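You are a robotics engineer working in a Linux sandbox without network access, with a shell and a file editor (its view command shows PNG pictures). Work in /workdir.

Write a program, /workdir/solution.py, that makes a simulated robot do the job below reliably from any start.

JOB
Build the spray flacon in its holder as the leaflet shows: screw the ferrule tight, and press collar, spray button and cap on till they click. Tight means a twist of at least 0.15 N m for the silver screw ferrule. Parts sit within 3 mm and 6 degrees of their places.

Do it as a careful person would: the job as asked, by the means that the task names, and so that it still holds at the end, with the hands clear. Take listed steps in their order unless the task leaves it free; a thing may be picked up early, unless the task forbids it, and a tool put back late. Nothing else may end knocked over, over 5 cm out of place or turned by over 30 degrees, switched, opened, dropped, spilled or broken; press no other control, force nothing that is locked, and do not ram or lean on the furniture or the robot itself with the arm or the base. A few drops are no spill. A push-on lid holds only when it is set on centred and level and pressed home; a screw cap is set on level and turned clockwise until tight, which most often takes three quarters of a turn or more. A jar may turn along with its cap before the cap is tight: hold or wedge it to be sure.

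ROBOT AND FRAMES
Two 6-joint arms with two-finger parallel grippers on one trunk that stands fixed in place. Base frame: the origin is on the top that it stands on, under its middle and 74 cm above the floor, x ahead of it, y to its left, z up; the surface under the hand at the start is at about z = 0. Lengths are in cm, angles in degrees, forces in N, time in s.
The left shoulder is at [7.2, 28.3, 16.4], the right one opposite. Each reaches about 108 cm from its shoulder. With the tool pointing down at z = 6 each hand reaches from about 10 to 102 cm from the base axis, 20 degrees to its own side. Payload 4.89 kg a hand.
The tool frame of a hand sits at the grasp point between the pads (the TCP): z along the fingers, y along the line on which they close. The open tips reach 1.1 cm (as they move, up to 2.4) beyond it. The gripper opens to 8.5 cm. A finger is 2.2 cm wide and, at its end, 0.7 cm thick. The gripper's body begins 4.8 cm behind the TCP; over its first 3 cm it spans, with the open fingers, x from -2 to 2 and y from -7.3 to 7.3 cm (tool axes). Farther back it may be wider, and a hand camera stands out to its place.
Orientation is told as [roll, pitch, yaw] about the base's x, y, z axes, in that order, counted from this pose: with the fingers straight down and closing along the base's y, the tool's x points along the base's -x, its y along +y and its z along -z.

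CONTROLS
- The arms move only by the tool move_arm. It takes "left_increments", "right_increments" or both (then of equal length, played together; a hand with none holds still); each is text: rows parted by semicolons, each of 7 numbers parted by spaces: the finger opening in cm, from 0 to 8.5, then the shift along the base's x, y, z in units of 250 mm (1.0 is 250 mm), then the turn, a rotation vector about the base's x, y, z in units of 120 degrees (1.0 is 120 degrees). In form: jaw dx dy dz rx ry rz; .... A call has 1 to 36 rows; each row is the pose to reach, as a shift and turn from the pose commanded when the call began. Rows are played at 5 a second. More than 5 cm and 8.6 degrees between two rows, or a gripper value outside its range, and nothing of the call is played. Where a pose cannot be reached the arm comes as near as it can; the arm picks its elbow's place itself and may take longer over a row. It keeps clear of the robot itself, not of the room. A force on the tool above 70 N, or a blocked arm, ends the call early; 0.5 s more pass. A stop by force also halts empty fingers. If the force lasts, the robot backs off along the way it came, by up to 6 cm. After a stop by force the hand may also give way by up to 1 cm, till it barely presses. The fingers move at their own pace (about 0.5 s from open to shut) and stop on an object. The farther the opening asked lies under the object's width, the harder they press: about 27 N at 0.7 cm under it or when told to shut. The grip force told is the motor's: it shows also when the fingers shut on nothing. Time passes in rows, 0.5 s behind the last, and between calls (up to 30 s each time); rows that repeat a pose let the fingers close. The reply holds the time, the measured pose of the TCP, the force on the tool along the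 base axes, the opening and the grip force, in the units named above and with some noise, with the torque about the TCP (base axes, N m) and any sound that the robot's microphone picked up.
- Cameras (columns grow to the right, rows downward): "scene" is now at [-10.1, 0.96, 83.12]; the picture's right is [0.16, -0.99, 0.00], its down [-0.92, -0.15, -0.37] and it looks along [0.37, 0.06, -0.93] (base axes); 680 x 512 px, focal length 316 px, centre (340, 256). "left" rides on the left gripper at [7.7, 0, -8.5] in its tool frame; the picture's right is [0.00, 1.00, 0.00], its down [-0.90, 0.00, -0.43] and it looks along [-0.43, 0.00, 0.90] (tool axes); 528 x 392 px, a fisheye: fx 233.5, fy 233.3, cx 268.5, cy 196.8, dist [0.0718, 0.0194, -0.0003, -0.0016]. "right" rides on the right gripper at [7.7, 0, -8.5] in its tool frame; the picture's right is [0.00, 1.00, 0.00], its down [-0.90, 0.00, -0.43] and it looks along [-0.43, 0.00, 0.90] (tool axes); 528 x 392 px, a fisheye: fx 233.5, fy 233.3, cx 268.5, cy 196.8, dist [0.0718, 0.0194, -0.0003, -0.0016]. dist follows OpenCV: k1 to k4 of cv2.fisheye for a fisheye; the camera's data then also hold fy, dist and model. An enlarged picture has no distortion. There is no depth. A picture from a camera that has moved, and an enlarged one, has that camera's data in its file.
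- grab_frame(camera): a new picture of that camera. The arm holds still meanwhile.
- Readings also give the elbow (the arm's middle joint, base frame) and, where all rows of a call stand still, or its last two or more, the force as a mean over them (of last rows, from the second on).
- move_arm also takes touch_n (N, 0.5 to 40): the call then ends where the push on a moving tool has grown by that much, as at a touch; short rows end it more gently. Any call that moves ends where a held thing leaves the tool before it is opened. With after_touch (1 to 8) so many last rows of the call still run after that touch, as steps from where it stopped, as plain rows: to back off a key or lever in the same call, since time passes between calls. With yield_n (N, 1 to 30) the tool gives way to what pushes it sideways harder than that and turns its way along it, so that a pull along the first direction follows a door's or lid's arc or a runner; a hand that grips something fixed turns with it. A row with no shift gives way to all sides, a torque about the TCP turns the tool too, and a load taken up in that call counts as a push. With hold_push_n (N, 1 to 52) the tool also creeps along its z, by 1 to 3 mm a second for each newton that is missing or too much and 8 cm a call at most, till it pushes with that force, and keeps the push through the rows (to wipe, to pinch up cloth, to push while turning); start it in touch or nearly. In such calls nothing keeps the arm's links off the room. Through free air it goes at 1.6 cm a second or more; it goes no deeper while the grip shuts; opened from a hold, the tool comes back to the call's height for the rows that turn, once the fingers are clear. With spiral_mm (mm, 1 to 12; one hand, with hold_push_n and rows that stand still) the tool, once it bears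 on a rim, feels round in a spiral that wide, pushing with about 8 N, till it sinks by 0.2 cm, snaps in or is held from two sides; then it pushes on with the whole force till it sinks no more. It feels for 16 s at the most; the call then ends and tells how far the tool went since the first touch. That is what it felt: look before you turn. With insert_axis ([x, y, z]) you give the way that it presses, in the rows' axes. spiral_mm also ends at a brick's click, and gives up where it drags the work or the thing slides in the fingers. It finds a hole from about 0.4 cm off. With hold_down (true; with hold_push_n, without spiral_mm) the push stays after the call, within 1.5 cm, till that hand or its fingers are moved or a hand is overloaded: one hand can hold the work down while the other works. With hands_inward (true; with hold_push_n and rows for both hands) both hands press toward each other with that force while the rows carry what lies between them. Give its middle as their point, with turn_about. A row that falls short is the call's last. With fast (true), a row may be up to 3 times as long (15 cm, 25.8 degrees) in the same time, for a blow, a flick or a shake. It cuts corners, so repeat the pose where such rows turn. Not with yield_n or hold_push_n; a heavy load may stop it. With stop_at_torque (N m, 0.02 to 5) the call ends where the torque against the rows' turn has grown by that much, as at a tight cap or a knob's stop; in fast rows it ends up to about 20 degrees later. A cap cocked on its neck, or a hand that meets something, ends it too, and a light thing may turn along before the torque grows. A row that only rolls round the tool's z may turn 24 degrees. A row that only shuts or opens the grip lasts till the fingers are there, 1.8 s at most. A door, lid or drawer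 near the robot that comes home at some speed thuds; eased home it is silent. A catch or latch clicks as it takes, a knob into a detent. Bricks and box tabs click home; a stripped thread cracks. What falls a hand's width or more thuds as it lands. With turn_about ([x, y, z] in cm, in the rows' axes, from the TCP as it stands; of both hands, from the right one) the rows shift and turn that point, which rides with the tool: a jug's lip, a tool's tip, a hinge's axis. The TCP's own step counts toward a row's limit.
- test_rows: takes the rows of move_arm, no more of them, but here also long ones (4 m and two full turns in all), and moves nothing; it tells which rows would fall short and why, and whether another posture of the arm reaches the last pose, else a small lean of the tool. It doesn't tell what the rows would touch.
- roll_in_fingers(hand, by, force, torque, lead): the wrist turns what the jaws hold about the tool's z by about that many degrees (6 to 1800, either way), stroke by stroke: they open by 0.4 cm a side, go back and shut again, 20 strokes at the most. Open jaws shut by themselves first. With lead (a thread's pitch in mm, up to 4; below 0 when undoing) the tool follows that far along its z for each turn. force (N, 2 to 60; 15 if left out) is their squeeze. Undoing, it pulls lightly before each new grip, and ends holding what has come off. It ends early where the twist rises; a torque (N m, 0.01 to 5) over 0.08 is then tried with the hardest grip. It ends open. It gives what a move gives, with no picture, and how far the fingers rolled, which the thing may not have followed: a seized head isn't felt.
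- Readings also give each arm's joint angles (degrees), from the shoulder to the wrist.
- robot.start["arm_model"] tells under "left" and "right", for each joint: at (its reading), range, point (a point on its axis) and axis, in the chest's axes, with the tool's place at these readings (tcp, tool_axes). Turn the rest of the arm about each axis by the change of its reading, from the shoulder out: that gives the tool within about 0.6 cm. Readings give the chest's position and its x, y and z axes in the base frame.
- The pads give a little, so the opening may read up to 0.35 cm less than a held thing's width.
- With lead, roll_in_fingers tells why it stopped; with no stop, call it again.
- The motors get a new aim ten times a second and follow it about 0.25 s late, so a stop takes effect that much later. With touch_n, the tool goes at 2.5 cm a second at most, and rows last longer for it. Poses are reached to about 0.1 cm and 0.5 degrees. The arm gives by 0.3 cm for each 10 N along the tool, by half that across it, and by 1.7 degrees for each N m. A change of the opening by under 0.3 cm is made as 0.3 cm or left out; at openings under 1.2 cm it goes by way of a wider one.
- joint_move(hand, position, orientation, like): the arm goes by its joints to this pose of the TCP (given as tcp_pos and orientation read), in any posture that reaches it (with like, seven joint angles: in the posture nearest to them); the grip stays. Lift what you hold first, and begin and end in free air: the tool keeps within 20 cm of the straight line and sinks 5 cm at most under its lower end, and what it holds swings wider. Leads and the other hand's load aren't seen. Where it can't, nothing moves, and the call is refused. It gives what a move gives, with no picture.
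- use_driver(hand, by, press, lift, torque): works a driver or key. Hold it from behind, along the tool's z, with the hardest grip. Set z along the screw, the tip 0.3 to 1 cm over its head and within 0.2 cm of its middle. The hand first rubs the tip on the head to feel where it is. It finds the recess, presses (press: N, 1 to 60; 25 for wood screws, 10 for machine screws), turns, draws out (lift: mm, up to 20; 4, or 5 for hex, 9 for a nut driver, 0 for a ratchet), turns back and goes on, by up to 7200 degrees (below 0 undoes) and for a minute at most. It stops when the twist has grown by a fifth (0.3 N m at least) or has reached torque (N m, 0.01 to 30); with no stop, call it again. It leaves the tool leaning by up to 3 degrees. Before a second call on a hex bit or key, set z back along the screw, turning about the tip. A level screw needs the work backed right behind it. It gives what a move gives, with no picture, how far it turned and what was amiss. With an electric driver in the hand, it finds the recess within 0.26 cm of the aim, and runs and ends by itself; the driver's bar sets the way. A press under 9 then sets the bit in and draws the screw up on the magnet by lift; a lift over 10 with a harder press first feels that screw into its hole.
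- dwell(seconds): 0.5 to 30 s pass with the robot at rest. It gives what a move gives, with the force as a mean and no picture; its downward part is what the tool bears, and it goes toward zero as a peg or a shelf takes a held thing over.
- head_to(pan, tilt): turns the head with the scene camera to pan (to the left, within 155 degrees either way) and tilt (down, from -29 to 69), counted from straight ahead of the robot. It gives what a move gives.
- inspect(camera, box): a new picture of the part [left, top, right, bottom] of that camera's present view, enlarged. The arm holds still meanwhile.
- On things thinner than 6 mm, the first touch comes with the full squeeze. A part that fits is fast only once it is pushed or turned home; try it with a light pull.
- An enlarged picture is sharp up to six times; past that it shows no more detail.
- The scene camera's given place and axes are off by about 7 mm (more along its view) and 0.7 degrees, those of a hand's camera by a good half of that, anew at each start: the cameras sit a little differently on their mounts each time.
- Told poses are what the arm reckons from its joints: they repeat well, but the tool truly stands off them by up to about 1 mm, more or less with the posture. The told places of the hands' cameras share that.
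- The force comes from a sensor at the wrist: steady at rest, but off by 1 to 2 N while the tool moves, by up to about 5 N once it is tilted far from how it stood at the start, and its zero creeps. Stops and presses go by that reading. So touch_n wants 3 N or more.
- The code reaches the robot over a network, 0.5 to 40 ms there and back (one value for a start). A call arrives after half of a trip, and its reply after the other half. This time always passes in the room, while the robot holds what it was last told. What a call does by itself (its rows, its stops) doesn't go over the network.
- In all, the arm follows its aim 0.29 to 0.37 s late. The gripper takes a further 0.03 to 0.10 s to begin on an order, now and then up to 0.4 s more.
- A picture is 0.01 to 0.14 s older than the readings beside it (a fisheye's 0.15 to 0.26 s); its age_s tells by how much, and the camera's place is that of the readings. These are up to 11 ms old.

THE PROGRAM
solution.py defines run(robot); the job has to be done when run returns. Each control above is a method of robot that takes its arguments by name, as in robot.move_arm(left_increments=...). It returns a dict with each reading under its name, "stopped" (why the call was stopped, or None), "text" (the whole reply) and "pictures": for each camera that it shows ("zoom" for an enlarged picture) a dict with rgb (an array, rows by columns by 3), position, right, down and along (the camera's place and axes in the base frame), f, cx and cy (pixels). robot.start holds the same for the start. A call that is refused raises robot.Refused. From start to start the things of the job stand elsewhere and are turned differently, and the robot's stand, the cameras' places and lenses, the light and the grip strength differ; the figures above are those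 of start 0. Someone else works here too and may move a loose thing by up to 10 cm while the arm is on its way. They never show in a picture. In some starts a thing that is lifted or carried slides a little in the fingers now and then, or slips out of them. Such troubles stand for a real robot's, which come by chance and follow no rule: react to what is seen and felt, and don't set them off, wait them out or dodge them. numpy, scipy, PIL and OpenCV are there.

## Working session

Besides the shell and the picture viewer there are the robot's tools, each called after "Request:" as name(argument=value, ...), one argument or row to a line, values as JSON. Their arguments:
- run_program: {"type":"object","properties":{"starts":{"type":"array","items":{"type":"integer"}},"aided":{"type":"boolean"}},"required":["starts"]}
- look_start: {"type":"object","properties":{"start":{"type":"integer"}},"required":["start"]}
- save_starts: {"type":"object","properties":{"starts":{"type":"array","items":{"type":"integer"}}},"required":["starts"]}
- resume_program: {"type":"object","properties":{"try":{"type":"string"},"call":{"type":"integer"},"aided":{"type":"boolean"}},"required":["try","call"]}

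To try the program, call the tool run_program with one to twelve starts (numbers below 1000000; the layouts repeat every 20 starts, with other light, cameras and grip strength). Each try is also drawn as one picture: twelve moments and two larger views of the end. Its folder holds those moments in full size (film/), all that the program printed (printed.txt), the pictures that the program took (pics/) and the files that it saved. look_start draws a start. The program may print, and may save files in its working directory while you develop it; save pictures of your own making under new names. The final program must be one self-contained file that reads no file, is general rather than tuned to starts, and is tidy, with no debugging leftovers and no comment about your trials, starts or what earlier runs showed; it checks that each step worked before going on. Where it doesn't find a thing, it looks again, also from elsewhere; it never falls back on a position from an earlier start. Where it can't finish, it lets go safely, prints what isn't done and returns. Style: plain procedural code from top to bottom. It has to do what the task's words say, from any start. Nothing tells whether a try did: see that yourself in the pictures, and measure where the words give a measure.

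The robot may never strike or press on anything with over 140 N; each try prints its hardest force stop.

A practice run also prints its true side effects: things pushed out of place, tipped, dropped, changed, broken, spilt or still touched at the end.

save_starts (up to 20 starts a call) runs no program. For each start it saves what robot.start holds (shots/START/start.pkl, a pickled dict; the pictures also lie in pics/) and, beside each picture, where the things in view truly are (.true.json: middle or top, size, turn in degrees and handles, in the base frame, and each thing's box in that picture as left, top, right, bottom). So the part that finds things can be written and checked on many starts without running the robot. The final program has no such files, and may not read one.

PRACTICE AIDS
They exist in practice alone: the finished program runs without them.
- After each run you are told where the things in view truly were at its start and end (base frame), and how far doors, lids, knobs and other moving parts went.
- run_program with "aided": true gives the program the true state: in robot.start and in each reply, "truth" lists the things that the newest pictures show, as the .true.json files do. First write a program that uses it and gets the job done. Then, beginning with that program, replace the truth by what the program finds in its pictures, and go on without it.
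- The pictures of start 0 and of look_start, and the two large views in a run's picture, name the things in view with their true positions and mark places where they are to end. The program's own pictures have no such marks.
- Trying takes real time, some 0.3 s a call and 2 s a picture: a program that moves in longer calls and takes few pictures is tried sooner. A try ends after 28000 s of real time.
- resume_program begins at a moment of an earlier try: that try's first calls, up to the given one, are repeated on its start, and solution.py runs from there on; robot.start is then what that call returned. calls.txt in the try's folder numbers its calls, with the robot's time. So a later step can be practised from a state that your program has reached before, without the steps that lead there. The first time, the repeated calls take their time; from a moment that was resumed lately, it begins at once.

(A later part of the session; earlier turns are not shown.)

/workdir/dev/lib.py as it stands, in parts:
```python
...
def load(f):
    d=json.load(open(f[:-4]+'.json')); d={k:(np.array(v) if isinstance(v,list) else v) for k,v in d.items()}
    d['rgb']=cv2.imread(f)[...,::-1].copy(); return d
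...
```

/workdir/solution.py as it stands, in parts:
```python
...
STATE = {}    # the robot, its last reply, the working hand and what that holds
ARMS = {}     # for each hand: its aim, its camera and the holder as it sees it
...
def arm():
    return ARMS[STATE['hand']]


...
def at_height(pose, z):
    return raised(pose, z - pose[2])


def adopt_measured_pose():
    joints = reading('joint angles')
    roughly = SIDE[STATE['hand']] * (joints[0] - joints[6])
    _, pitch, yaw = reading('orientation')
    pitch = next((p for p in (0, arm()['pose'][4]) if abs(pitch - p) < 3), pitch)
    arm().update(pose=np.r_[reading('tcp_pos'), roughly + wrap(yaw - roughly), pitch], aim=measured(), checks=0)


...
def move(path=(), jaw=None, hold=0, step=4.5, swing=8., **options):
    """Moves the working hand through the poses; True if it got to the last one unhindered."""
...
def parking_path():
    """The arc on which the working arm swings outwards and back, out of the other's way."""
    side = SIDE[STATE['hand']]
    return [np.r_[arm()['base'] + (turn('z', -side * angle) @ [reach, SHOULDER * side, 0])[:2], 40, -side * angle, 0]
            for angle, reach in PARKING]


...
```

Request:
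run_program(
  starts=[717,719,700,701,702,703,704,705,706,707,708,709],
)

```text
start 717: the program ran to its end; ended at 597 s after 322 calls; force stops 0; side effects: none; picture: runs/041_start717/film.png
truly, at the start (base frame, cm): leather sleeve middle [23.7, -21.1, 1.8], turned 56.0 degrees; square flacon middle [19.8, 28.3, 4.5], turned -156.0 degrees; gold shoulder plate middle [9.0, -5.4, 0.6], turned 147.0 degrees; blue neck insert middle [16.4, 8.4, 0.8], turned 128.0 degrees; dip tube pump middle [37.0, 10.5, 5.8], turned -90.0 degrees; silver screw ferrule middle [37.7, 1.1, 1.3], turned -73.0 degrees; gold collar middle [32.5, -23.5, 1.6], turned 126.0 degrees; black spray button middle [42.6, -18.6, 0.7], turned 150.0 degrees; walnut cap middle [38.6, -11.0, 1.9], turned -108.0 degrees; flacon leaflet middle [55.6, -4.5, 13.3], turned -90.0 degrees
truly, at the end (base frame, cm): leather sleeve middle [28.0, -3.5, 2.6], turned 90.0 degrees; square flacon middle [28.1, -3.4, 5.7], turned -90.0 degrees; gold shoulder plate middle [28.1, -3.4, 8.1], turned 90.0 degrees; dip tube pump middle [28.1, -3.4, 7.7], turned -89.0 degrees; silver screw ferrule middle [28.1, -3.4, 10.4], turned 19.0 degrees; gold collar middle [28.1, -3.4, 10.3], turned 111.0 degrees; black spray button middle [28.1, -3.4, 12.9], turned -90.0 degrees; walnut cap middle [28.1, -3.4, 11.8], turned -90.0 degrees; flacon leaflet middle [55.6, -4.5, 13.3], turned -90.0 degrees
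The flacon has slipped out of the fingers.
The plate has slipped out of the fingers.
The flacon is built.

start 719: the program ran to its end; ended at 466 s after 262 calls; force stops 0; side effects: none; picture: runs/041_start719/film.png
truly, at the start (base frame, cm): leather sleeve middle [21.7, 30.3, 1.8], turned 11.0 degrees; square flacon middle [26.6, 15.1, 4.5], turned -19.0 degrees; gold shoulder plate middle [17.2, -2.1, 0.6], turned -123.0 degrees; blue neck insert middle [16.8, 8.0, 0.8], turned -40.0 degrees; dip tube pump middle [37.0, 20.5, 5.8], turned -90.0 degrees; silver screw ferrule middle [14.0, 16.5, 1.3], turned -161.0 degrees; gold collar middle [26.3, -6.8, 1.6], turned 77.0 degrees; black spray button middle [33.2, 18.4, 0.7], turned -136.0 degrees; walnut cap middle [11.2, -19.3, 1.9], turned -171.0 degrees; flacon leaflet middle [54.4, 7.2, 13.3], turned -90.0 degrees; red hose coupling middle [32.9, 48.5, 0.8], turned -90.0 degrees; red hose coupling middle [32.9, 58.5, 0.8], turned -90.0 degrees
truly, at the end (base frame, cm): leather sleeve middle [28.0, 6.5, 2.6], turned 90.0 degrees; square flacon middle [28.1, 6.5, 5.7], turned -90.0 degrees; gold shoulder plate middle [28.0, 6.5, 8.1], turned -90.0 degrees; blue neck insert middle [28.0, 6.5, 10.0], turned -40.0 degrees; dip tube pump middle [28.0, 6.5, 7.7], turned -90.0 degrees; silver screw ferrule middle [28.1, 6.5, 10.4], turned -60.0 degrees; gold collar middle [28.1, 6.5, 10.3], turned 62.0 degrees; black spray button middle [28.0, 6.5, 12.9], turned -90.0 degrees; walnut cap middle [28.1, 6.5, 11.8], turned 150.0 degrees; flacon leaflet middle [54.4, 7.2, 13.3], turned -90.0 degrees
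The flacon is built.

start 700: the program ran to its end; ended at 361 s after 209 calls; force stops 0; side effects: none; picture: runs/041_start700/film.png
truly, at the start (base frame, cm): leather sleeve middle [25.2, 13.1, 1.8], turned -178.0 degrees; square flacon middle [35.7, -6.0, 4.5], turned -8.0 degrees; gold shoulder plate middle [41.0, 0.1, 0.6], turned 173.0 degrees; blue neck insert middle [27.6, 18.5, 0.8], turned 151.0 degrees; dip tube pump middle [42.0, 20.5, 5.8], turned -90.0 degrees; silver screw ferrule middle [23.7, -8.2, 1.3], turned -94.0 degrees; gold collar middle [23.8, 0.3, 1.6], turned -23.0 degrees; black spray button middle [15.5, 6.0, 0.7], turned -8.0 degrees; walnut cap middle [37.0, -20.8, 1.9], turned 65.0 degrees; flacon leaflet middle [56.2, 7.8, 13.3], turned -90.0 degrees; red hose coupling middle [37.9, 48.5, 0.8], turned -90.0 degrees
truly, at the end (base frame, cm): leather sleeve middle [33.0, 6.5, 2.6], turned -90.0 degrees; square flacon middle [33.1, 6.4, 5.7], turned -90.0 degrees; gold shoulder plate middle [33.1, 6.5, 8.1], turned 90.0 degrees; blue neck insert middle [33.0, 6.4, 10.0], turned 152.0 degrees; dip tube pump middle [33.1, 6.4, 7.7], turned -75.0 degrees; silver screw ferrule middle [33.1, 6.4, 10.4], turned 7.0 degrees; gold collar middle [33.1, 6.4, 10.3], turned -9.0 degrees; black spray button middle [33.1, 6.4, 12.9], turned -90.0 degrees; walnut cap middle [33.1, 6.4, 11.8], turned 90.0 degrees; flacon leaflet middle [56.2, 7.8, 13.3], turned -90.0 degrees
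The flacon is built.

start 701: the program ran to its end; ended at 440 s after 237 calls; force stops 0; side effects: none; picture: runs/041_start701/film.png
truly, at the start (base frame, cm): leather sleeve middle [46.1, 37.5, 1.8], turned 71.0 degrees; square flacon middle [21.5, -1.4, 4.5], turned -118.0 degrees; gold shoulder plate middle [29.3, 29.9, 0.6], turned -38.0 degrees; dip tube pump middle [42.0, 20.5, 5.8], turned -90.0 degrees; silver screw ferrule middle [29.2, -19.9, 1.3], turned -104.0 degrees; gold collar middle [30.3, -4.9, 1.6], turned -10.0 degrees; black spray button middle [27.1, 21.9, 0.7], turned -46.0 degrees; walnut cap middle [35.7, -17.3, 1.9], turned 81.0 degrees; flacon leaflet middle [56.7, 6.8, 13.3], turned -95.0 degrees; red hose coupling middle [37.9, 48.5, 0.8], turned -90.0 degrees; red hose coupling middle [37.9, 58.5, 0.8], turned -90.0 degrees; blue hose coupling middle [37.9, 66.5, 0.8], turned -90.0 degrees
truly, at the end (base frame, cm): leather sleeve middle [33.0, 6.5, 2.6], turned 89.0 degrees; square flacon middle [33.1, 6.5, 5.7], turned -91.0 degrees; gold shoulder plate middle [33.1, 6.5, 8.1], turned -91.0 degrees; dip tube pump middle [33.1, 6.5, 7.7], turned -92.0 degrees; gold collar middle [33.1, 6.5, 10.3], turned -10.0 degrees; black spray button middle [33.1, 6.5, 12.9], turned -90.0 degrees; walnut cap middle [33.1, 6.5, 11.8], turned 30.0 degrees; flacon leaflet middle [56.7, 6.8, 13.3], turned -95.0 degrees
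The flacon is built.

start 702: the program ran to its end; ended at 780 s after 398 calls; force stops 0; side effects: none; picture: runs/041_start702/film.png
truly, at the start (base frame, cm): leather sleeve middle [22.4, 23.4, 1.8], turned 126.0 degrees; square flacon middle [28.1, 10.6, 4.5], turned 49.0 degrees; gold shoulder plate middle [19.3, 7.3, 0.6], turned 154.0 degrees; blue neck insert middle [27.4, -19.0, 0.8], turned -167.0 degrees; dip tube pump middle [37.0, 10.5, 5.8], turned -90.0 degrees; silver screw ferrule middle [32.4, -19.0, 1.3], turned 159.0 degrees; gold collar middle [8.6, -1.1, 1.6], turned 166.0 degrees; black spray button middle [18.1, -29.3, 0.7], turned -22.0 degrees; walnut cap middle [28.8, -40.7, 1.9], turned 44.0 degrees; flacon leaflet middle [49.9, -14.2, 13.3], turned -85.0 degrees; red hose coupling middle [32.9, 38.5, 0.8], turned -90.0 degrees; red hose coupling middle [32.9, 48.5, 0.8], turned -90.0 degrees
truly, at the end (base frame, cm): leather sleeve middle [28.0, -3.5, 2.6], turned 89.0 degrees; square flacon middle [28.0, -3.5, 5.7], turned 90.0 degrees; gold shoulder plate middle [28.0, -3.6, 8.1], turned 90.0 degrees; blue neck insert middle [28.0, -3.6, 10.0], turned -149.0 degrees; dip tube pump middle [28.0, -3.6, 7.7], turned -85.0 degrees; silver screw ferrule middle [28.0, -3.5, 10.4], turned -116.0 degrees; gold collar middle [28.0, -3.5, 10.3], turned 151.0 degrees; black spray button middle [28.1, -3.6, 12.9], turned -91.0 degrees; walnut cap middle [28.0, -3.5, 11.8], turned 30.0 degrees; flacon leaflet middle [50.0, -14.2, 13.3], turned -85.0 degrees
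The ferrule has slipped out of the fingers.
The flacon is built.

start 703: the program ran to its end; ended at 463 s after 243 calls; force stops 0; side effects: none; picture: runs/041_start703/film.png
truly, at the start (base frame, cm): leather sleeve middle [46.9, 22.2, 1.8], turned -5.0 degrees; square flacon middle [24.5, 23.1, 4.5], turned 104.0 degrees; gold shoulder plate middle [4.2, 9.9, 0.6], turned -57.0 degrees; blue neck insert middle [37.5, 12.8, 0.8], turned -28.0 degrees; dip tube pump middle [37.0, 20.5, 5.8], turned -90.0 degrees; silver screw ferrule middle [14.7, -6.1, 1.3], turned 178.0 degrees; gold collar middle [15.4, -13.1, 1.6], turned 135.0 degrees; black spray button middle [30.8, -24.4, 0.7], turned 131.0 degrees; walnut cap middle [16.5, 6.8, 1.9], turned -53.0 degrees; flacon leaflet middle [53.9, -6.6, 13.3], turned -88.0 degrees; red hose coupling middle [32.9, 48.5, 0.8], turned -90.0 degrees; red hose coupling middle [32.9, 58.5, 0.8], turned -90.0 degrees; blue hose coupling middle [32.9, 66.5, 0.8], turned -90.0 degrees
truly, at the end (base frame, cm): leather sleeve middle [28.0, 6.5, 2.6], turned -91.0 degrees; square flacon middle [28.1, 6.5, 5.7], turned 89.0 degrees; gold shoulder plate middle [28.1, 6.5, 8.1], turned -90.0 degrees; blue neck insert middle [28.1, 6.5, 10.0], turned -45.0 degrees; dip tube pump middle [28.1, 6.5, 7.7], turned -96.0 degrees; gold collar middle [28.1, 6.5, 10.3], turned 135.0 degrees; walnut cap middle [28.1, 6.5, 11.8], turned -29.0 degrees; flacon leaflet middle [53.9, -6.6, 13.3], turned -88.0 degrees
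The flacon is built.

start 704: the program ran to its end; ended at 441 s after 255 calls; force stops 0; side effects: none; picture: runs/041_start704/film.png
truly, at the start (base frame, cm): leather sleeve middle [20.0, 8.9, 1.8], turned -102.0 degrees; square flacon middle [22.9, -12.3, 4.5], turned 140.0 degrees; gold shoulder plate middle [39.5, -9.0, 0.6], turned -41.0 degrees; blue neck insert middle [28.8, -24.1, 0.8], turned -94.0 degrees; dip tube pump middle [37.0, 10.5, 5.8], turned -90.0 degrees; silver screw ferrule middle [12.0, -25.2, 1.3], turned -57.0 degrees; gold collar middle [14.7, -1.5, 1.6], turned -168.0 degrees; black spray button middle [31.6, 7.7, 0.7], turned 41.0 degrees; walnut cap middle [35.9, -22.7, 1.9], turned -80.0 degrees; flacon leaflet middle [54.8, -13.6, 13.3], turned -92.0 degrees
truly, at the end (base frame, cm): leather sleeve middle [28.0, -3.5, 2.6], turned -90.0 degrees; square flacon middle [28.1, -3.5, 5.7], turned 90.0 degrees; gold shoulder plate middle [28.0, -3.5, 8.1], turned -90.0 degrees; blue neck insert middle [28.0, -3.5, 10.0], turned -95.0 degrees; dip tube pump middle [28.0, -3.5, 7.7], turned -91.0 degrees; silver screw ferrule middle [28.1, -3.5, 10.4], turned 123.0 degrees; gold collar middle [28.1, -3.5, 10.3], turned -167.0 degrees; black spray button middle [28.0, -3.5, 12.9], turned -93.0 degrees; walnut cap middle [28.1, -3.5, 11.8], turned -91.0 degrees; flacon leaflet middle [54.8, -13.6, 13.3], turned -92.0 degrees
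The flacon is built.

start 705: the program ran to its end; ended at 474 s after 276 calls; force stops 0; side effects: none; picture: runs/041_start705/film.png
truly, at the start (base frame, cm): leather sleeve middle [10.2, 21.6, 1.8], turned -53.0 degrees; square flacon middle [30.3, -1.9, 4.5], turned 8.0 degrees; gold shoulder plate middle [21.1, -13.4, 0.6], turned -58.0 degrees; blue neck insert middle [16.4, -6.0, 0.8], turned -114.0 degrees; dip tube pump middle [32.0, 15.5, 5.8], turned -90.0 degrees; silver screw ferrule middle [30.8, 11.5, 1.3], turned -168.0 degrees; gold collar middle [9.8, -18.1, 1.6], turned 7.0 degrees; walnut cap middle [16.6, -31.4, 1.9], turned 54.0 degrees; flacon leaflet middle [49.4, -4.6, 13.3], turned -93.0 degrees; speed dial of the magnetic stirrer middle [77.3, -80.5, 7.9], turned to 0.0 degrees (shut 0.0, open 270.0)
truly, at the end (base frame, cm): leather sleeve middle [23.0, 1.5, 2.6], turned 90.0 degrees; square flacon middle [23.1, 1.5, 5.7], turned 90.0 degrees; gold shoulder plate middle [23.1, 1.5, 8.1], turned -90.0 degrees; blue neck insert middle [23.1, 1.5, 10.0], turned -120.0 degrees; dip tube pump middle [23.1, 1.5, 7.7], turned -91.0 degrees; silver screw ferrule middle [23.1, 1.5, 10.4], turned -33.0 degrees; gold collar middle [23.1, 1.5, 10.3], turned -22.0 degrees; walnut cap middle [23.1, 1.5, 11.8], turned 30.0 degrees; flacon leaflet middle [49.4, -4.6, 13.3], turned -93.0 degrees
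truly, parts that move: speed dial of the magnetic stirrer turns from 0 (shut) to 270 (open) degrees: 0 at the start, 0 to 0 on the way, 0 at the end
The flacon is built.

start 706: the program ran to its end; ended at 453 s after 247 calls; force stops 0; side effects: none; picture: runs/041_start706/film.png
truly, at the start (base frame, cm): leather sleeve middle [40.0, 13.8, 1.8], turned -149.0 degrees; square flacon middle [20.6, 3.8, 4.5], turned 81.0 degrees; gold shoulder plate middle [36.4, 27.1, 0.6], turned -75.0 degrees; blue neck insert middle [24.6, 17.9, 0.8], turned 117.0 degrees; dip tube pump middle [47.0, 10.5, 5.8], turned -90.0 degrees; silver screw ferrule middle [29.8, -1.7, 1.3], turned 49.0 degrees; gold collar middle [22.8, -22.6, 1.6], turned 90.0 degrees; walnut cap middle [21.2, -3.9, 1.9], turned 126.0 degrees; flacon leaflet middle [60.3, 2.3, 13.3], turned -89.0 degrees; red hose coupling middle [42.9, 38.5, 0.8], turned -90.0 degrees; red hose coupling middle [42.9, 48.5, 0.8], turned -90.0 degrees; blue hose coupling middle [42.9, 56.5, 0.8], turned -90.0 degrees
truly, at the end (base frame, cm): leather sleeve middle [38.0, -3.5, 2.6], turned -90.0 degrees; square flacon middle [38.0, -3.5, 5.7], turned 90.0 degrees; gold shoulder plate middle [38.0, -3.5, 8.1], turned -91.0 degrees; dip tube pump middle [38.0, -3.5, 7.7], turned -90.0 degrees; silver screw ferrule middle [38.0, -3.5, 10.4], turned -108.0 degrees; gold collar middle [38.0, -3.5, 10.3], turned 121.0 degrees; walnut cap middle [38.0, -3.5, 11.8], turned 150.0 degrees; flacon leaflet middle [60.3, 2.3, 13.3], turned -89.0 degrees
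The flacon is built.

start 707: the program ran to its end; ended at 389 s after 213 calls; force stops 0; side effects: none; picture: runs/041_start707/film.png
truly, at the start (base frame, cm): leather sleeve middle [47.3, 31.5, 1.8], turned 123.0 degrees; square flacon middle [36.4, 25.5, 4.5], turned 140.0 degrees; gold shoulder plate middle [29.7, -8.7, 0.6], turned 153.0 degrees; blue neck insert middle [22.3, 5.5, 0.8], turned 53.0 degrees; dip tube pump middle [47.0, 15.5, 5.8], turned -90.0 degrees; silver screw ferrule middle [42.7, -11.0, 1.3], turned -108.0 degrees; gold collar middle [17.5, -1.9, 1.6], turned 53.0 degrees; black spray button middle [48.3, -18.7, 0.7], turned -86.0 degrees; walnut cap middle [27.8, 6.6, 1.9], turned -92.0 degrees; flacon leaflet middle [62.3, -1.8, 13.3], turned -88.0 degrees; red hose coupling middle [42.9, 43.5, 0.8], turned -90.0 degrees; red hose coupling middle [42.9, 53.5, 0.8], turned -90.0 degrees; blue hose coupling middle [42.9, 61.5, 0.8], turned -90.0 degrees
truly, at the end (base frame, cm): leather sleeve middle [38.0, 1.5, 2.6], turned 90.0 degrees; square flacon middle [38.1, 1.6, 5.7], turned 90.0 degrees; gold shoulder plate middle [38.1, 1.6, 8.1], turned 89.0 degrees; blue neck insert middle [38.0, 1.5, 10.0], turned 59.0 degrees; dip tube pump middle [38.0, 1.6, 7.7], turned -90.0 degrees; silver screw ferrule middle [38.1, 1.6, 10.4], turned 28.0 degrees; gold collar middle [38.1, 1.6, 10.3], turned 38.0 degrees; black spray button middle [38.0, 1.6, 12.9], turned -90.0 degrees; walnut cap middle [38.1, 1.6, 11.8], turned -30.0 degrees; flacon leaflet middle [62.3, -1.8, 13.3], turned -88.0 degrees
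The flacon is built.

start 708: the program ran to its end; ended at 177 s after 82 calls; force stops 0; side effects: none; picture: runs/041_start708/film.png
truly, at the start (base frame, cm): leather sleeve middle [11.4, 26.1, 1.8], turned -83.0 degrees; square flacon middle [38.0, 30.5, 4.5], turned 120.0 degrees; gold shoulder plate middle [34.5, 40.7, 0.6], turned -53.0 degrees; blue neck insert middle [21.7, 18.7, 0.8], turned -126.0 degrees; dip tube pump middle [47.0, 25.5, 5.8], turned -90.0 degrees; silver screw ferrule middle [30.3, -5.5, 1.3], turned -169.0 degrees; gold collar middle [56.2, -7.1, 1.6], turned -169.0 degrees; black spray button middle [49.1, 6.0, 0.7], turned -156.0 degrees; walnut cap middle [28.2, 17.0, 1.9], turned -146.0 degrees; flacon leaflet middle [64.2, 22.0, 13.3], turned -90.0 degrees; red hose coupling middle [42.9, 53.5, 0.8], turned -90.0 degrees; red hose coupling middle [42.9, 63.5, 0.8], turned -90.0 degrees; blue hose coupling middle [42.9, 71.5, 0.8], turned -90.0 degrees
truly, at the end (base frame, cm): leather sleeve middle [38.0, 11.5, 2.6], turned -90.0 degrees; square flacon middle [37.9, 11.5, 5.7], turned 90.0 degrees; gold shoulder plate middle [35.7, 42.2, 0.6], turned -45.0 degrees; blue neck insert middle [21.7, 18.7, 0.8], turned -126.0 degrees; dip tube pump middle [47.0, 25.5, 5.8], turned -90.0 degrees; silver screw ferrule middle [30.3, -5.5, 1.3], turned -169.0 degrees; gold collar middle [56.2, -7.1, 1.6], turned -169.0 degrees; black spray button middle [49.1, 6.0, 0.7], turned -156.0 degrees; walnut cap middle [28.2, 17.0, 1.9], turned -146.0 degrees
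The plate has slipped out of the fingers.
Stopped: the right arm cannot get out of the way.
Not mounted: plate, insert, pump, ferrule, collar, button, cap.

start 709: the program ran to its end; ended at 494 s after 265 calls; force stops 0; side effects: none; picture: runs/041_start709/film.png
truly, at the start (base frame, cm): leather sleeve middle [33.1, -7.9, 1.8], turned 91.0 degrees; square flacon middle [42.9, 20.7, 4.5], turned -48.0 degrees; gold shoulder plate middle [10.6, -0.9, 0.6], turned 142.0 degrees; blue neck insert middle [20.8, 3.8, 0.8], turned -80.0 degrees; dip tube pump middle [32.0, 5.5, 5.8], turned -90.0 degrees; silver screw ferrule middle [6.1, -9.0, 1.3], turned -61.0 degrees; gold collar middle [4.4, -21.1, 1.6], turned 46.0 degrees; black spray button middle [33.2, -17.9, 0.7], turned -165.0 degrees; walnut cap middle [17.9, -23.0, 1.9], turned -72.0 degrees; flacon leaflet middle [48.7, -7.9, 13.3], turned -92.0 degrees
truly, at the end (base frame, cm): leather sleeve middle [23.0, -8.5, 2.6], turned 89.0 degrees; square flacon middle [23.0, -8.5, 5.7], turned -92.0 degrees; gold shoulder plate middle [23.0, -8.5, 8.1], turned -92.0 degrees; blue neck insert middle [23.0, -8.5, 10.0], turned -79.0 degrees; dip tube pump middle [23.0, -8.5, 7.7], turned -102.0 degrees; gold collar middle [23.0, -8.5, 10.3], turned 49.0 degrees; black spray button middle [23.0, -8.5, 12.9], turned -91.0 degrees; walnut cap middle [23.0, -8.5, 11.8], turned -90.0 degrees; flacon leaflet middle [48.7, -7.9, 13.3], turned -92.0 degrees
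The collar has slipped out of the fingers.
The flacon is built.
```

```bash
cd /workdir; tail -22 runs/041_start708/calls.txt | tr '\n' ';'; echo; python - <<'E'
import glob,json,numpy as np
for f in sorted(glob.glob('runs/041_start708/pics/*_zoom.json'))[-5:]:
    p=json.load(open(f)); a=np.array(p['along']); e=np.array(p['position'])
    print(f[-13:-10],round(p['f']),e.round(1),a.round(2),(e+a*(0.7-e[2])/a[2]).round(1))
E
python - <<'E'
import cv2,glob
f=sorted(glob.glob('/workdir/runs/041_start708/film/*.png')); print([x.split('/')[-1] for x in f])
im=cv2.hconcat([cv2.resize(cv2.imread(x),(500,376)) for x in f[-3:]]); cv2.imwrite('/workdir/pics/show.png',im)
E
```

```text
61 136.6 s move_arm;62 136.6 s inspect;63 138.2 s move_arm;64 142.3 s move_arm;65 143.5 s move_arm;66 144.9 s move_arm;67 144.9 s inspect;68 145.4 s test_rows;69 148.2 s move_arm;70 148.3 s inspect;71 150.0 s move_arm;72 151.8 s move_arm;73 151.8 s inspect;74 153.2 s move_arm;75 154.0 s move_arm;76 155.6 s move_arm;77 155.6 s test_rows;78 160.7 s move_arm;79 160.7 s inspect;80 165.9 s move_arm;81 174.7 s move_arm;82 176.6 s move_arm;
080 443 [37.7  3.7 21.2] [ 0.01  0.43 -0.9 ] [37.9 13.5  0.7]
086 832 [37.8  3.7 23.3] [ 0.    0.42 -0.91] [37.9 14.3  0.7]
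089 490 [39.2 34.5 15.1] [-0.26  0.34 -0.9 ] [35.  40.   0.7]
093 592 [39.1 34.4 11. ] [-0.26  0.34 -0.9 ] [36.2 38.3  0.7]
100 372 [27.3 36.7 36.5] [ 0.43 -0.   -0.9 ] [44.3 36.5  0.7]
['00_0s.png', '01_11s.png', '02_27s.png', '03_52s.png', '04_68s.png', '05_79s.png', '06_101s.png', '07_113s.png', '08_127s.png', '09_142s.png', '10_161s.png', '11_177s.png']
```

View /workdir/pics/show.png

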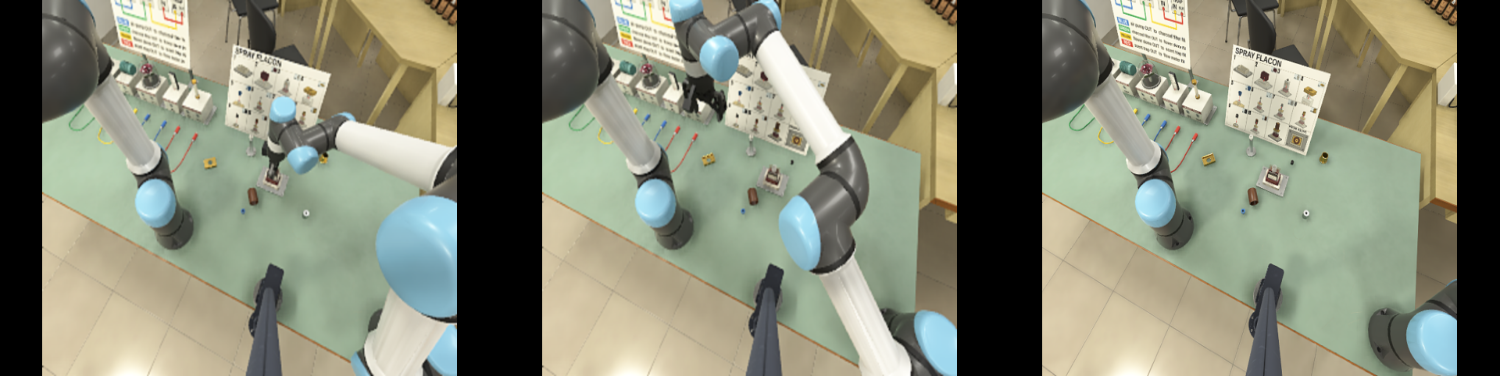

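```bash
cd /workdir && cat src/*.py > solution.py && python - <<'E' >> solution.py
import pickle,glob,numpy as np
s=pickle.load(open(sorted(glob.glob('/workdir/shots/*/start.pkl'))[0],'rb'))
base=np.add(s['arm_model']['right']['point'][0], s['chest position'])[:2]
print(f'''
def run(robot):
    STATE.update(robot=robot, reply=robot.dwell(seconds=.5), hand='right', clicked=False)
    ARMS['right'] = dict(jaw=8.5, pose=np.zeros(5), base=np.array({base.tolist()}))
    adopt_measured_pose()
    f = robot.move_arm
    class R:
        def move_arm(self, **k):
            r = f(**k); print(k['right_increments'].count(';') + 1, r['t'], r['right_tcp_pos'], r['right_orientation'], r['right_joint angles'], r['stopped'], [l[:200] for l in r['text'].split('\\n') if not l.startswith(('t:', 'left_', 'right_', 'chest', 'head ', 'left joints', 'right joints', 'truth'))]); return r
    STATE['robot'] = R()
    print(arm()['pose'], np.round(parking_path(), 1).tolist())
    print(move([at_height(arm()['pose'], 40)]), arm()['pose'])
    print(move(parking_path()), arm()['pose'])
    print(move(parking_path()[-1:]), arm()['pose'])
''')
E
```

```text
(no output)
```

Request:
resume_program(
  try="041_start708",
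  call=79,
)

```text
start 708: the program ran to its end; ended at 172 s after 4 calls; force stops 0; side effects: none; picture: runs/042_start708/film.png
truly, at the start (base frame, cm): leather sleeve middle [11.4, 26.1, 1.8], turned -83.0 degrees; square flacon middle [38.0, 30.5, 4.5], turned 120.0 degrees; gold shoulder plate middle [34.5, 40.7, 0.6], turned -53.0 degrees; blue neck insert middle [21.7, 18.7, 0.8], turned -126.0 degrees; dip tube pump middle [47.0, 25.5, 5.8], turned -90.0 degrees; silver screw ferrule middle [30.3, -5.5, 1.3], turned -169.0 degrees; gold collar middle [56.2, -7.1, 1.6], turned -169.0 degrees; black spray button middle [49.1, 6.0, 0.7], turned -156.0 degrees; walnut cap middle [28.2, 17.0, 1.9], turned -146.0 degrees; flacon leaflet middle [64.2, 22.0, 13.3], turned -90.0 degrees; red hose coupling middle [42.9, 53.5, 0.8], turned -90.0 degrees; red hose coupling middle [42.9, 63.5, 0.8], turned -90.0 degrees; blue hose coupling middle [42.9, 71.5, 0.8], turned -90.0 degrees
truly, at the end (base frame, cm): leather sleeve middle [38.0, 11.5, 2.6], turned -90.0 degrees; square flacon middle [37.9, 11.5, 5.7], turned 90.0 degrees; gold shoulder plate middle [35.7, 42.2, 0.6], turned -45.0 degrees; blue neck insert middle [21.7, 18.7, 0.8], turned -126.0 degrees; dip tube pump middle [47.0, 25.5, 5.8], turned -90.0 degrees; silver screw ferrule middle [30.3, -5.5, 1.3], turned -169.0 degrees; gold collar middle [56.2, -7.1, 1.6], turned -169.0 degrees; black spray button middle [49.1, 6.0, 0.7], turned -156.0 degrees; walnut cap middle [28.2, 17.0, 1.9], turned -146.0 degrees
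[34.95 36.76 28.    0.1   0.  ] [[42.5, -41.1, 40.0, -20.0, 0.0], [36.8, -58.0, 40.0, -50.0, 0.0], [24.7, -71.2, 40.0, -80.0, 0.0], [5.5, -82.3, 40.0, -110.0, 0.0], [-19.9, -86.8, 40.0, -135.0, 0.0]]
3 162.8 [34.85, 36.62, 29.95] [0.5, -0.3, 0.1] [60.7, 60.2, 0.0, 4.8, 65.6, 90.0, 60.6] None ['right hand out of reach, approached as far as the arm can: row 1 (row 1: joint 3 at its end (1 is at the shoulder); short by 2.1 cm and 0.0 degrees)']
False [34.85 36.62 29.95  0.1   0.  ]
36 171.6 [-15.52, -86.02, 39.93] [0.1, 0.3, -130.9] [-132.0, -2.1, 0.0, 84.3, 81.9, 89.9, -1.0] None []
1 172.4 [-19.79, -86.77, 39.89] [0.1, 0.3, -135.0] [-135.0, 1.6, 0.0, 80.7, 82.0, 89.8, 0.0] None []
True [ -19.94081887  -86.75985925   40.         -135.            0.        ]
True [ -19.94081887  -86.75985925   40.         -135.            0.        ]
```

```bash
cd /workdir; ls; cat build.sh; cat src/e_motion.py
```

```text
build.sh
dev
dropbuild.sh
mont.py
nearbuild.sh
pics
runs
shots
showtruth.py
solution.py
src
start0
#!/bin/bash
cd /workdir
cat src/*.py > solution.py
if [ "$1" != "clean" ]; then
echo "TRACE=['best_sighting','choose_grasp','sight','nozzle_direction','open_end_checked','sink','find_seat','press_home','turn_to_front','screw_tight','put_on','check_seat','pick_up','search_for','relocate','leaning','likeliest_rest','find_mark','between_fingers','likeliest_pose']" >> solution.py
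cat dev/hooks.py >> solution.py; fi
python -m pyflakes solution.py 2>/dev/null | head; python -c "import ast;ast.parse(open('solution.py').read())"; wc -l solution.py


# ---------------------------------------------------------------- moving
# A pose is (x, y, z, yaw, pitch) of the working hand; pitch 0 points the fingers straight down.

def arm():
    return ARMS[STATE['hand']]


def other_hand():
    return 'left' if STATE['hand'] == 'right' else 'right'


def reading(name):
    return np.array(STATE['reply'][STATE['hand'] + '_' + name], float)


def frame(pose):
    return np.array(pose[:3], float), turn('ZY', pose[3:]) @ DOWN


def measured():
    return reading('tcp_pos'), turn('xyz', reading('orientation')) @ DOWN


def raised(pose, by):
    return np.add(pose, [0, 0, by, 0, 0])


def at_height(pose, z):
    return raised(pose, z - pose[2])


def adopt_measured_pose():
    joints = reading('joint angles')
    roughly = SIDE[STATE['hand']] * (joints[0] - joints[6])
    _, pitch, yaw = reading('orientation')
    pitch = next((p for p in (0, arm()['pose'][4]) if abs(pitch - p) < 3), pitch)
    arm().update(pose=np.r_[reading('tcp_pos'), roughly + wrap(yaw - roughly), pitch], aim=measured(), checks=0)


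def trim_aim():
    """Draws the reckoned aim towards where the hand has come to rest in free air."""
    arm()['checks'] += 1
    gain = max(.3, 1 / arm()['checks'])
    (position, rotation), (goal, turned) = measured(), arm()['aim']
    twist = Rotation.from_matrix(rotation @ turned.T).as_rotvec(degrees=True)
    arm()['aim'] = goal + gain * (position - goal), spin(gain * twist) @ turned


def waypoints(path, step, swing):
    poses = [arm()['pose']]
    for goal in path:
        change = goal - poses[-1]
        count = int(np.ceil(max(np.linalg.norm(change[:3]) / step, np.linalg.norm(change[3:]) / swing) - 1e-6))
        poses += [poses[-1] + change * (k + 1) / count for k in range(count)]
    return poses[1:]


def increments(poses):
    position, rotation = arm()['aim']
    rows = []
    for goal, turned in map(frame, poses):
        twist = Rotation.from_matrix(turned @ rotation.T).as_rotvec(degrees=True)
        rows.append(' '.join('%.5f' % v for v in (arm()['jaw'], *(goal - position) / 25, *twist / 120)))
    return {STATE['hand'] + '_increments': '; '.join(rows)}


def reachable(path):
    poses = waypoints(path, 12, 30) or [arm()['pose']]
    try:
        return 'fall short' not in STATE['robot'].test_rows(**increments(poses[-36:]))['text']
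    except STATE['robot'].Refused:
        return False


def move(path=(), jaw=None, hold=0, step=4.5, swing=8., **options):
    """Moves the working hand through the poses; True if it got to the last one unhindered."""
    if jaw is not None:
        arm()['jaw'] = float(np.clip(jaw, 0, 8.5))
    canted = abs(frame(arm()['pose'])[1] - arm()['aim'][1]).max() > .009
    poses = [arm()['pose']] * int(canted) + waypoints(path, step, swing)
    poses += (poses[-1:] or [arm()['pose']]) * hold
    for first in range(0, len(poses), 36):
        chunk, before = poses[first:first + 36], arm()['pose']
        reply = STATE['reply'] = STATE['robot'].move_arm(**increments(chunk), **options)
        STATE['clicked'] |= 'heard: snap' in reply['text'] or 'heard: click' in reply['text']
        arm()['pose'], arm()['aim'] = chunk[-1], frame(chunk[-1])
        (position, rotation), (goal, turned) = measured(), arm()['aim']
        astray = np.linalg.norm(position - goal) > .25 or abs(rotation - turned).max() > .03
        if reply['stopped'] or astray or 'hold_push_n' in options:
            adopt_measured_pose()
            if 'touch_n' in options and np.allclose(np.delete(chunk[-1] - before, 2), 0):
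                arm()['pose'] = at_height(before, position[2])
                arm()['aim'] = frame(arm()['pose'])
            return False
    return True


def glide(path, **options):
    """A move through free air that ends at rest."""
    if not move(path, hold=2, **options):
        return False
    trim_aim()
    return True


def look(point, half):
    """An enlarged picture round a point, so many pixels of the camera's own picture to each side."""
    position, rotation = measured()
    axes, lens = arm()['camera']
    x, y, z = ((point - position) @ rotation - CAMERA) @ axes
    aside = np.hypot(x, y) + 1e-6
    pixel = [lens['cx'], lens['cy']] + lens['f'] * np.arctan2(aside, z) * np.array([x, y]) / aside
    corner = np.clip(pixel - half, 0, np.array(lens['rgb'].shape[1::-1]) - 2 * half)
    box = [int(v) for v in (*corner, *corner + 2 * half)]
    picture = STATE['robot'].inspect(camera=STATE['hand'], box=box)['pictures']['zoom']
    arm()['offsets'].append(picture['position'] - position - rotation @ CAMERA)
    picture = dict(picture, position=picture['position'] - np.median(arm()['offsets'], axis=0))
    palm = 'palm', position - 5 * rotation[:, 2], rotation
    return dict(make_view(picture, arm()['mount']), robot=[palm, *fingers(), *STATE['own body']])


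def tip_reach(width):
    """How far the fingertips stand out beyond the tool's point at an opening."""
    return np.sqrt(5.715 ** 2 - (width / 2 - .6) ** 2) - 3.315


def fingers():
    """The two fingers as things, for what they hide."""
    position, rotation = measured()
    width = float(reading('grip_width'))
    return [('finger', position + rotation @ [0, side * (width / 2 + .35), tip_reach(width) - 2], rotation)
            for side in (-1, 1)]


# ---------------------------------------------------------------- keeping clear

def heading(hand, point):
    """The direction in which the arm stretches when its wrist is over a point."""
    x, y = np.subtract(point[:2], ARMS[hand]['base'])
    return np.degrees(np.arctan2(y, x) - SIDE[hand] * np.arcsin(min(1, SHOULDER / np.hypot(x, y))))


def within_wrist(hand, point, yaw):
    """The yaw, give or take whole turns, that the wrist can reach over a point, or None."""
    offset = wrap(yaw - heading(hand, point))
    return heading(hand, point) + offset if abs(offset) < 166 else None


def hand_balls(hand, pose, jaw):
    """Balls (x, y, z, radius) that cover fingers, gripper, camera, wrist and the forearm's end."""
    tip, y = tip_reach(jaw), jaw / 2
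    half = [(x, y + out, tip - back, r) for x in (-.65, .65)
            for out, back, r in ((.4, .45, .45), (.55, 1.5, .6), (.7, 2.6, .7), (1.2, 3.8, .9), (2.2, 5, 1.1))]
    half += [(0, 5.6, -6.5, 1.3), (0, 5.2, -8.5, 1.3), (0, 2.8, -6.6, 1.9)]
    balls = np.array(half + [(x, -y, z, r) for x, y, z, r in half]
                     + [(0, 0, z, 4) for z in (-10.5, -14, -18)] + [(7.7, 0, -9.5, 2.3), (5, 0, -12, 2)])
    position, rotation = frame(pose)
    balls[:, :3] = balls[:, :3] @ rotation.T + position
    wrist = position - 24.2 * rotation[:, 2]
    forward, leftward, _ = turn('z', heading(hand, wrist)).T
    link = np.cross(rotation[:, 2], leftward)
    knuckle = wrist - 10 * link / np.linalg.norm(link)
    forearm = knuckle - SHOULDER * SIDE[hand] * leftward
    links = [wrist, knuckle, (knuckle + forearm) / 2, forearm, forearm - [0, 0, 3.5], forearm - 8 * forward + [0, 0, 2]]
    return np.vstack([balls, np.c_[links, np.full(len(links), 5.)]])


def obstacles(*leave_out):
    """Columns (x, y, height) of the known things, and of the clutter with sloping and upright sides."""
    return [np.vstack([surface(thing) for thing in STATE['own body'] + all_but(*leave_out)]), *STATE['clutter']]


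def gap(balls, columns):
    """The least distance between the balls and the columns."""
    near = columns[np.all((columns[:, :2] > balls[:, :2].min(0) - 8) & (columns[:, :2] < balls[:, :2].max(0) + 8), 1)]
    if not len(near):
        return 8
    apart = balls[:, None, :3] - near
    apart[..., 2] = np.maximum(apart[..., 2], 0)
    return (np.linalg.norm(apart, axis=2) - balls[:, 3:]).min()


def crowding(balls, columns):
    """Zero with room all round, and growing as the balls come near or into things."""
    over_table = min(z - r for _, _, z, r in balls if r > 1.5)
    gaps = [over_table] + [gap(balls, c) for c in columns]
    return np.maximum(0, np.subtract((.5, 1.2, 1.8, 1.2), gaps)) @ (3, 3, 3, .4)


def map_clutter(known):
    """Marks whatever the survey shows besides bare table and the known things, as high as its pictures allow."""
    grid = table_grid(1.)
    heights = np.full(grid.shape[:2], 27.)
    pictured = np.zeros(grid.shape[:2], bool)
    for view in STATE['overviews']:
        tints(view)
        free = cv2.medianBlur((view['table'] | silhouette(view, known, .5)).astype(np.uint8), 5)
        pictured |= in_picture(view, project(view, grid))
        for z in range(0, 27, 2):
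            heights = np.where(lookup(view, free, project(view, grid + [0, 0, z])), np.minimum(heights, z), heights)
    heights *= pictured
    ahead = grid[..., 0] > 25
    behind = np.maximum.accumulate(ahead & (heights > 8), axis=0)
    STATE.update(cluttered=heights > 0, unknown=behind | (ahead & ~pictured))
    # The leaflet leans away from the robot, but its ends are upright.
    sloping = np.minimum(heights, 2.8 * distance_transform_edt(heights > 0, sampling=(1, 8)))
    STATE['clutter'] = [np.c_[grid[heights > 0][:, :2], h[heights > 0]] for h in (sloping, heights)]


def free_places(room):
    """Places on the table with nothing within so many centimetres."""
    columns = obstacles()
    return [np.array([x, y]) for x in range(16, 49, 4) for y in range(-34, 35, 4)
            if min(gap(np.array([[x, y, 0, room]]), c) for c in columns) > 0]


def carried(pose, held):
    """A part, given in the hand's axes, where it is when the hand is at a pose."""
    name, middle, rotation = held
    position, turned = frame(pose)
    return name, position + turned @ middle, turned @ rotation


def route(goal, start=None):
    """The lowest path up, across and down to a pose that clears everything."""
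    start, held = arm()['pose'] if start is None else start, STATE['held']
    columns = obstacles()
    for height in np.arange(max(start[2], goal[2]), 33, 3):
        clear = True
        for share in np.linspace(0, 1, int(np.linalg.norm((goal - start) * [1, 1, 0, .15, .3]) / 3) + 2):
            pose = at_height(start + (goal - start) * share, height)
            balls = hand_balls(STATE['hand'], pose, arm()['jaw'])
            if held:
                load = surface(carried(pose, held))
                balls = np.vstack([balls, np.c_[load, np.zeros(len(load))][::4]])
            clear = clear and gap(balls, columns[0]) > 1.4 and gap(balls, columns[1]) > 1.4
        if clear:
            break
    else:
        height = max(start[2], goal[2], 33)
    return [at_height(start, height), at_height(goal, height), goal]


def travel(goal, jaw=None):
    """Goes to a pose through free air and comes to rest there."""
    goal = np.array(goal, float)
    if jaw is not None:
        arm()['jaw'] = min(jaw, 8.5)
    if glide(route(goal)):
        return True
    return not STATE['reply']['stopped'] and np.linalg.norm(arm()['pose'] - goal) < 3 and glide([goal])


def parking_path():
    """The arc on which the working arm swings outwards and back, out of the other's way."""
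    side = SIDE[STATE['hand']]
    return [np.r_[arm()['base'] + (turn('z', -side * angle) @ [reach, SHOULDER * side, 0])[:2], 40, -side * angle, 0]
            for angle, reach in PARKING]


def park():
    move([at_height(arm()['pose'], 40)])
    if not move(parking_path()):
        raise RuntimeError('the %s arm cannot get out of the way' % STATE['hand'])


def switch_to(hand):
    if hand != STATE['hand']:
        park()
        THINGS['holder'] = ARMS[hand].get('holder', THINGS['holder'])
        STATE['hand'] = hand
        move(parking_path()[::-1])
```

```bash
cd /workdir; grep -n "PARKING" -A2 src/a_head.py; grep -n "park()\|switch_to\|parking_path" src/*.py; ls runs | tail -5; ls runs/041* | head -20
```

```text
66:PARKING = [(20, 34), (50, 32), (80, 32), (110, 38), (135, 50)]
67-SURVEY = [(46, -18), (28, -18), (28, 18), (46, 18)]
68-WIDER_SURVEY = [(36, 0), (52, 0)] + [(x, side * y) for x, y in ((20, 8), (22, 24), (38, 36), (52, 26), (9, 20))
src/e_motion.py:256:def parking_path():
src/e_motion.py:263:def park():
src/e_motion.py:265:    if not move(parking_path()):
src/e_motion.py:269:def switch_to(hand):
src/e_motion.py:271:        park()
src/e_motion.py:274:        move(parking_path()[::-1])
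src/f_find.py:103:    switch_to(other_hand())
src/f_find.py:123:        switch_to(hand)
src/g_pick.py:95:            switch_to(hand)
src/g_pick.py:247:        switch_to(hand)
src/h_build.py:257:            park()
041_start708
041_start709
041_start717
041_start719
042_start708
runs/041_start700:
calls.txt
film
film.png
pics
printed.txt
solution.py

runs/041_start701:
calls.txt
film
film.png
pics
printed.txt
solution.py

runs/041_start702:
calls.txt
film
film.png
```

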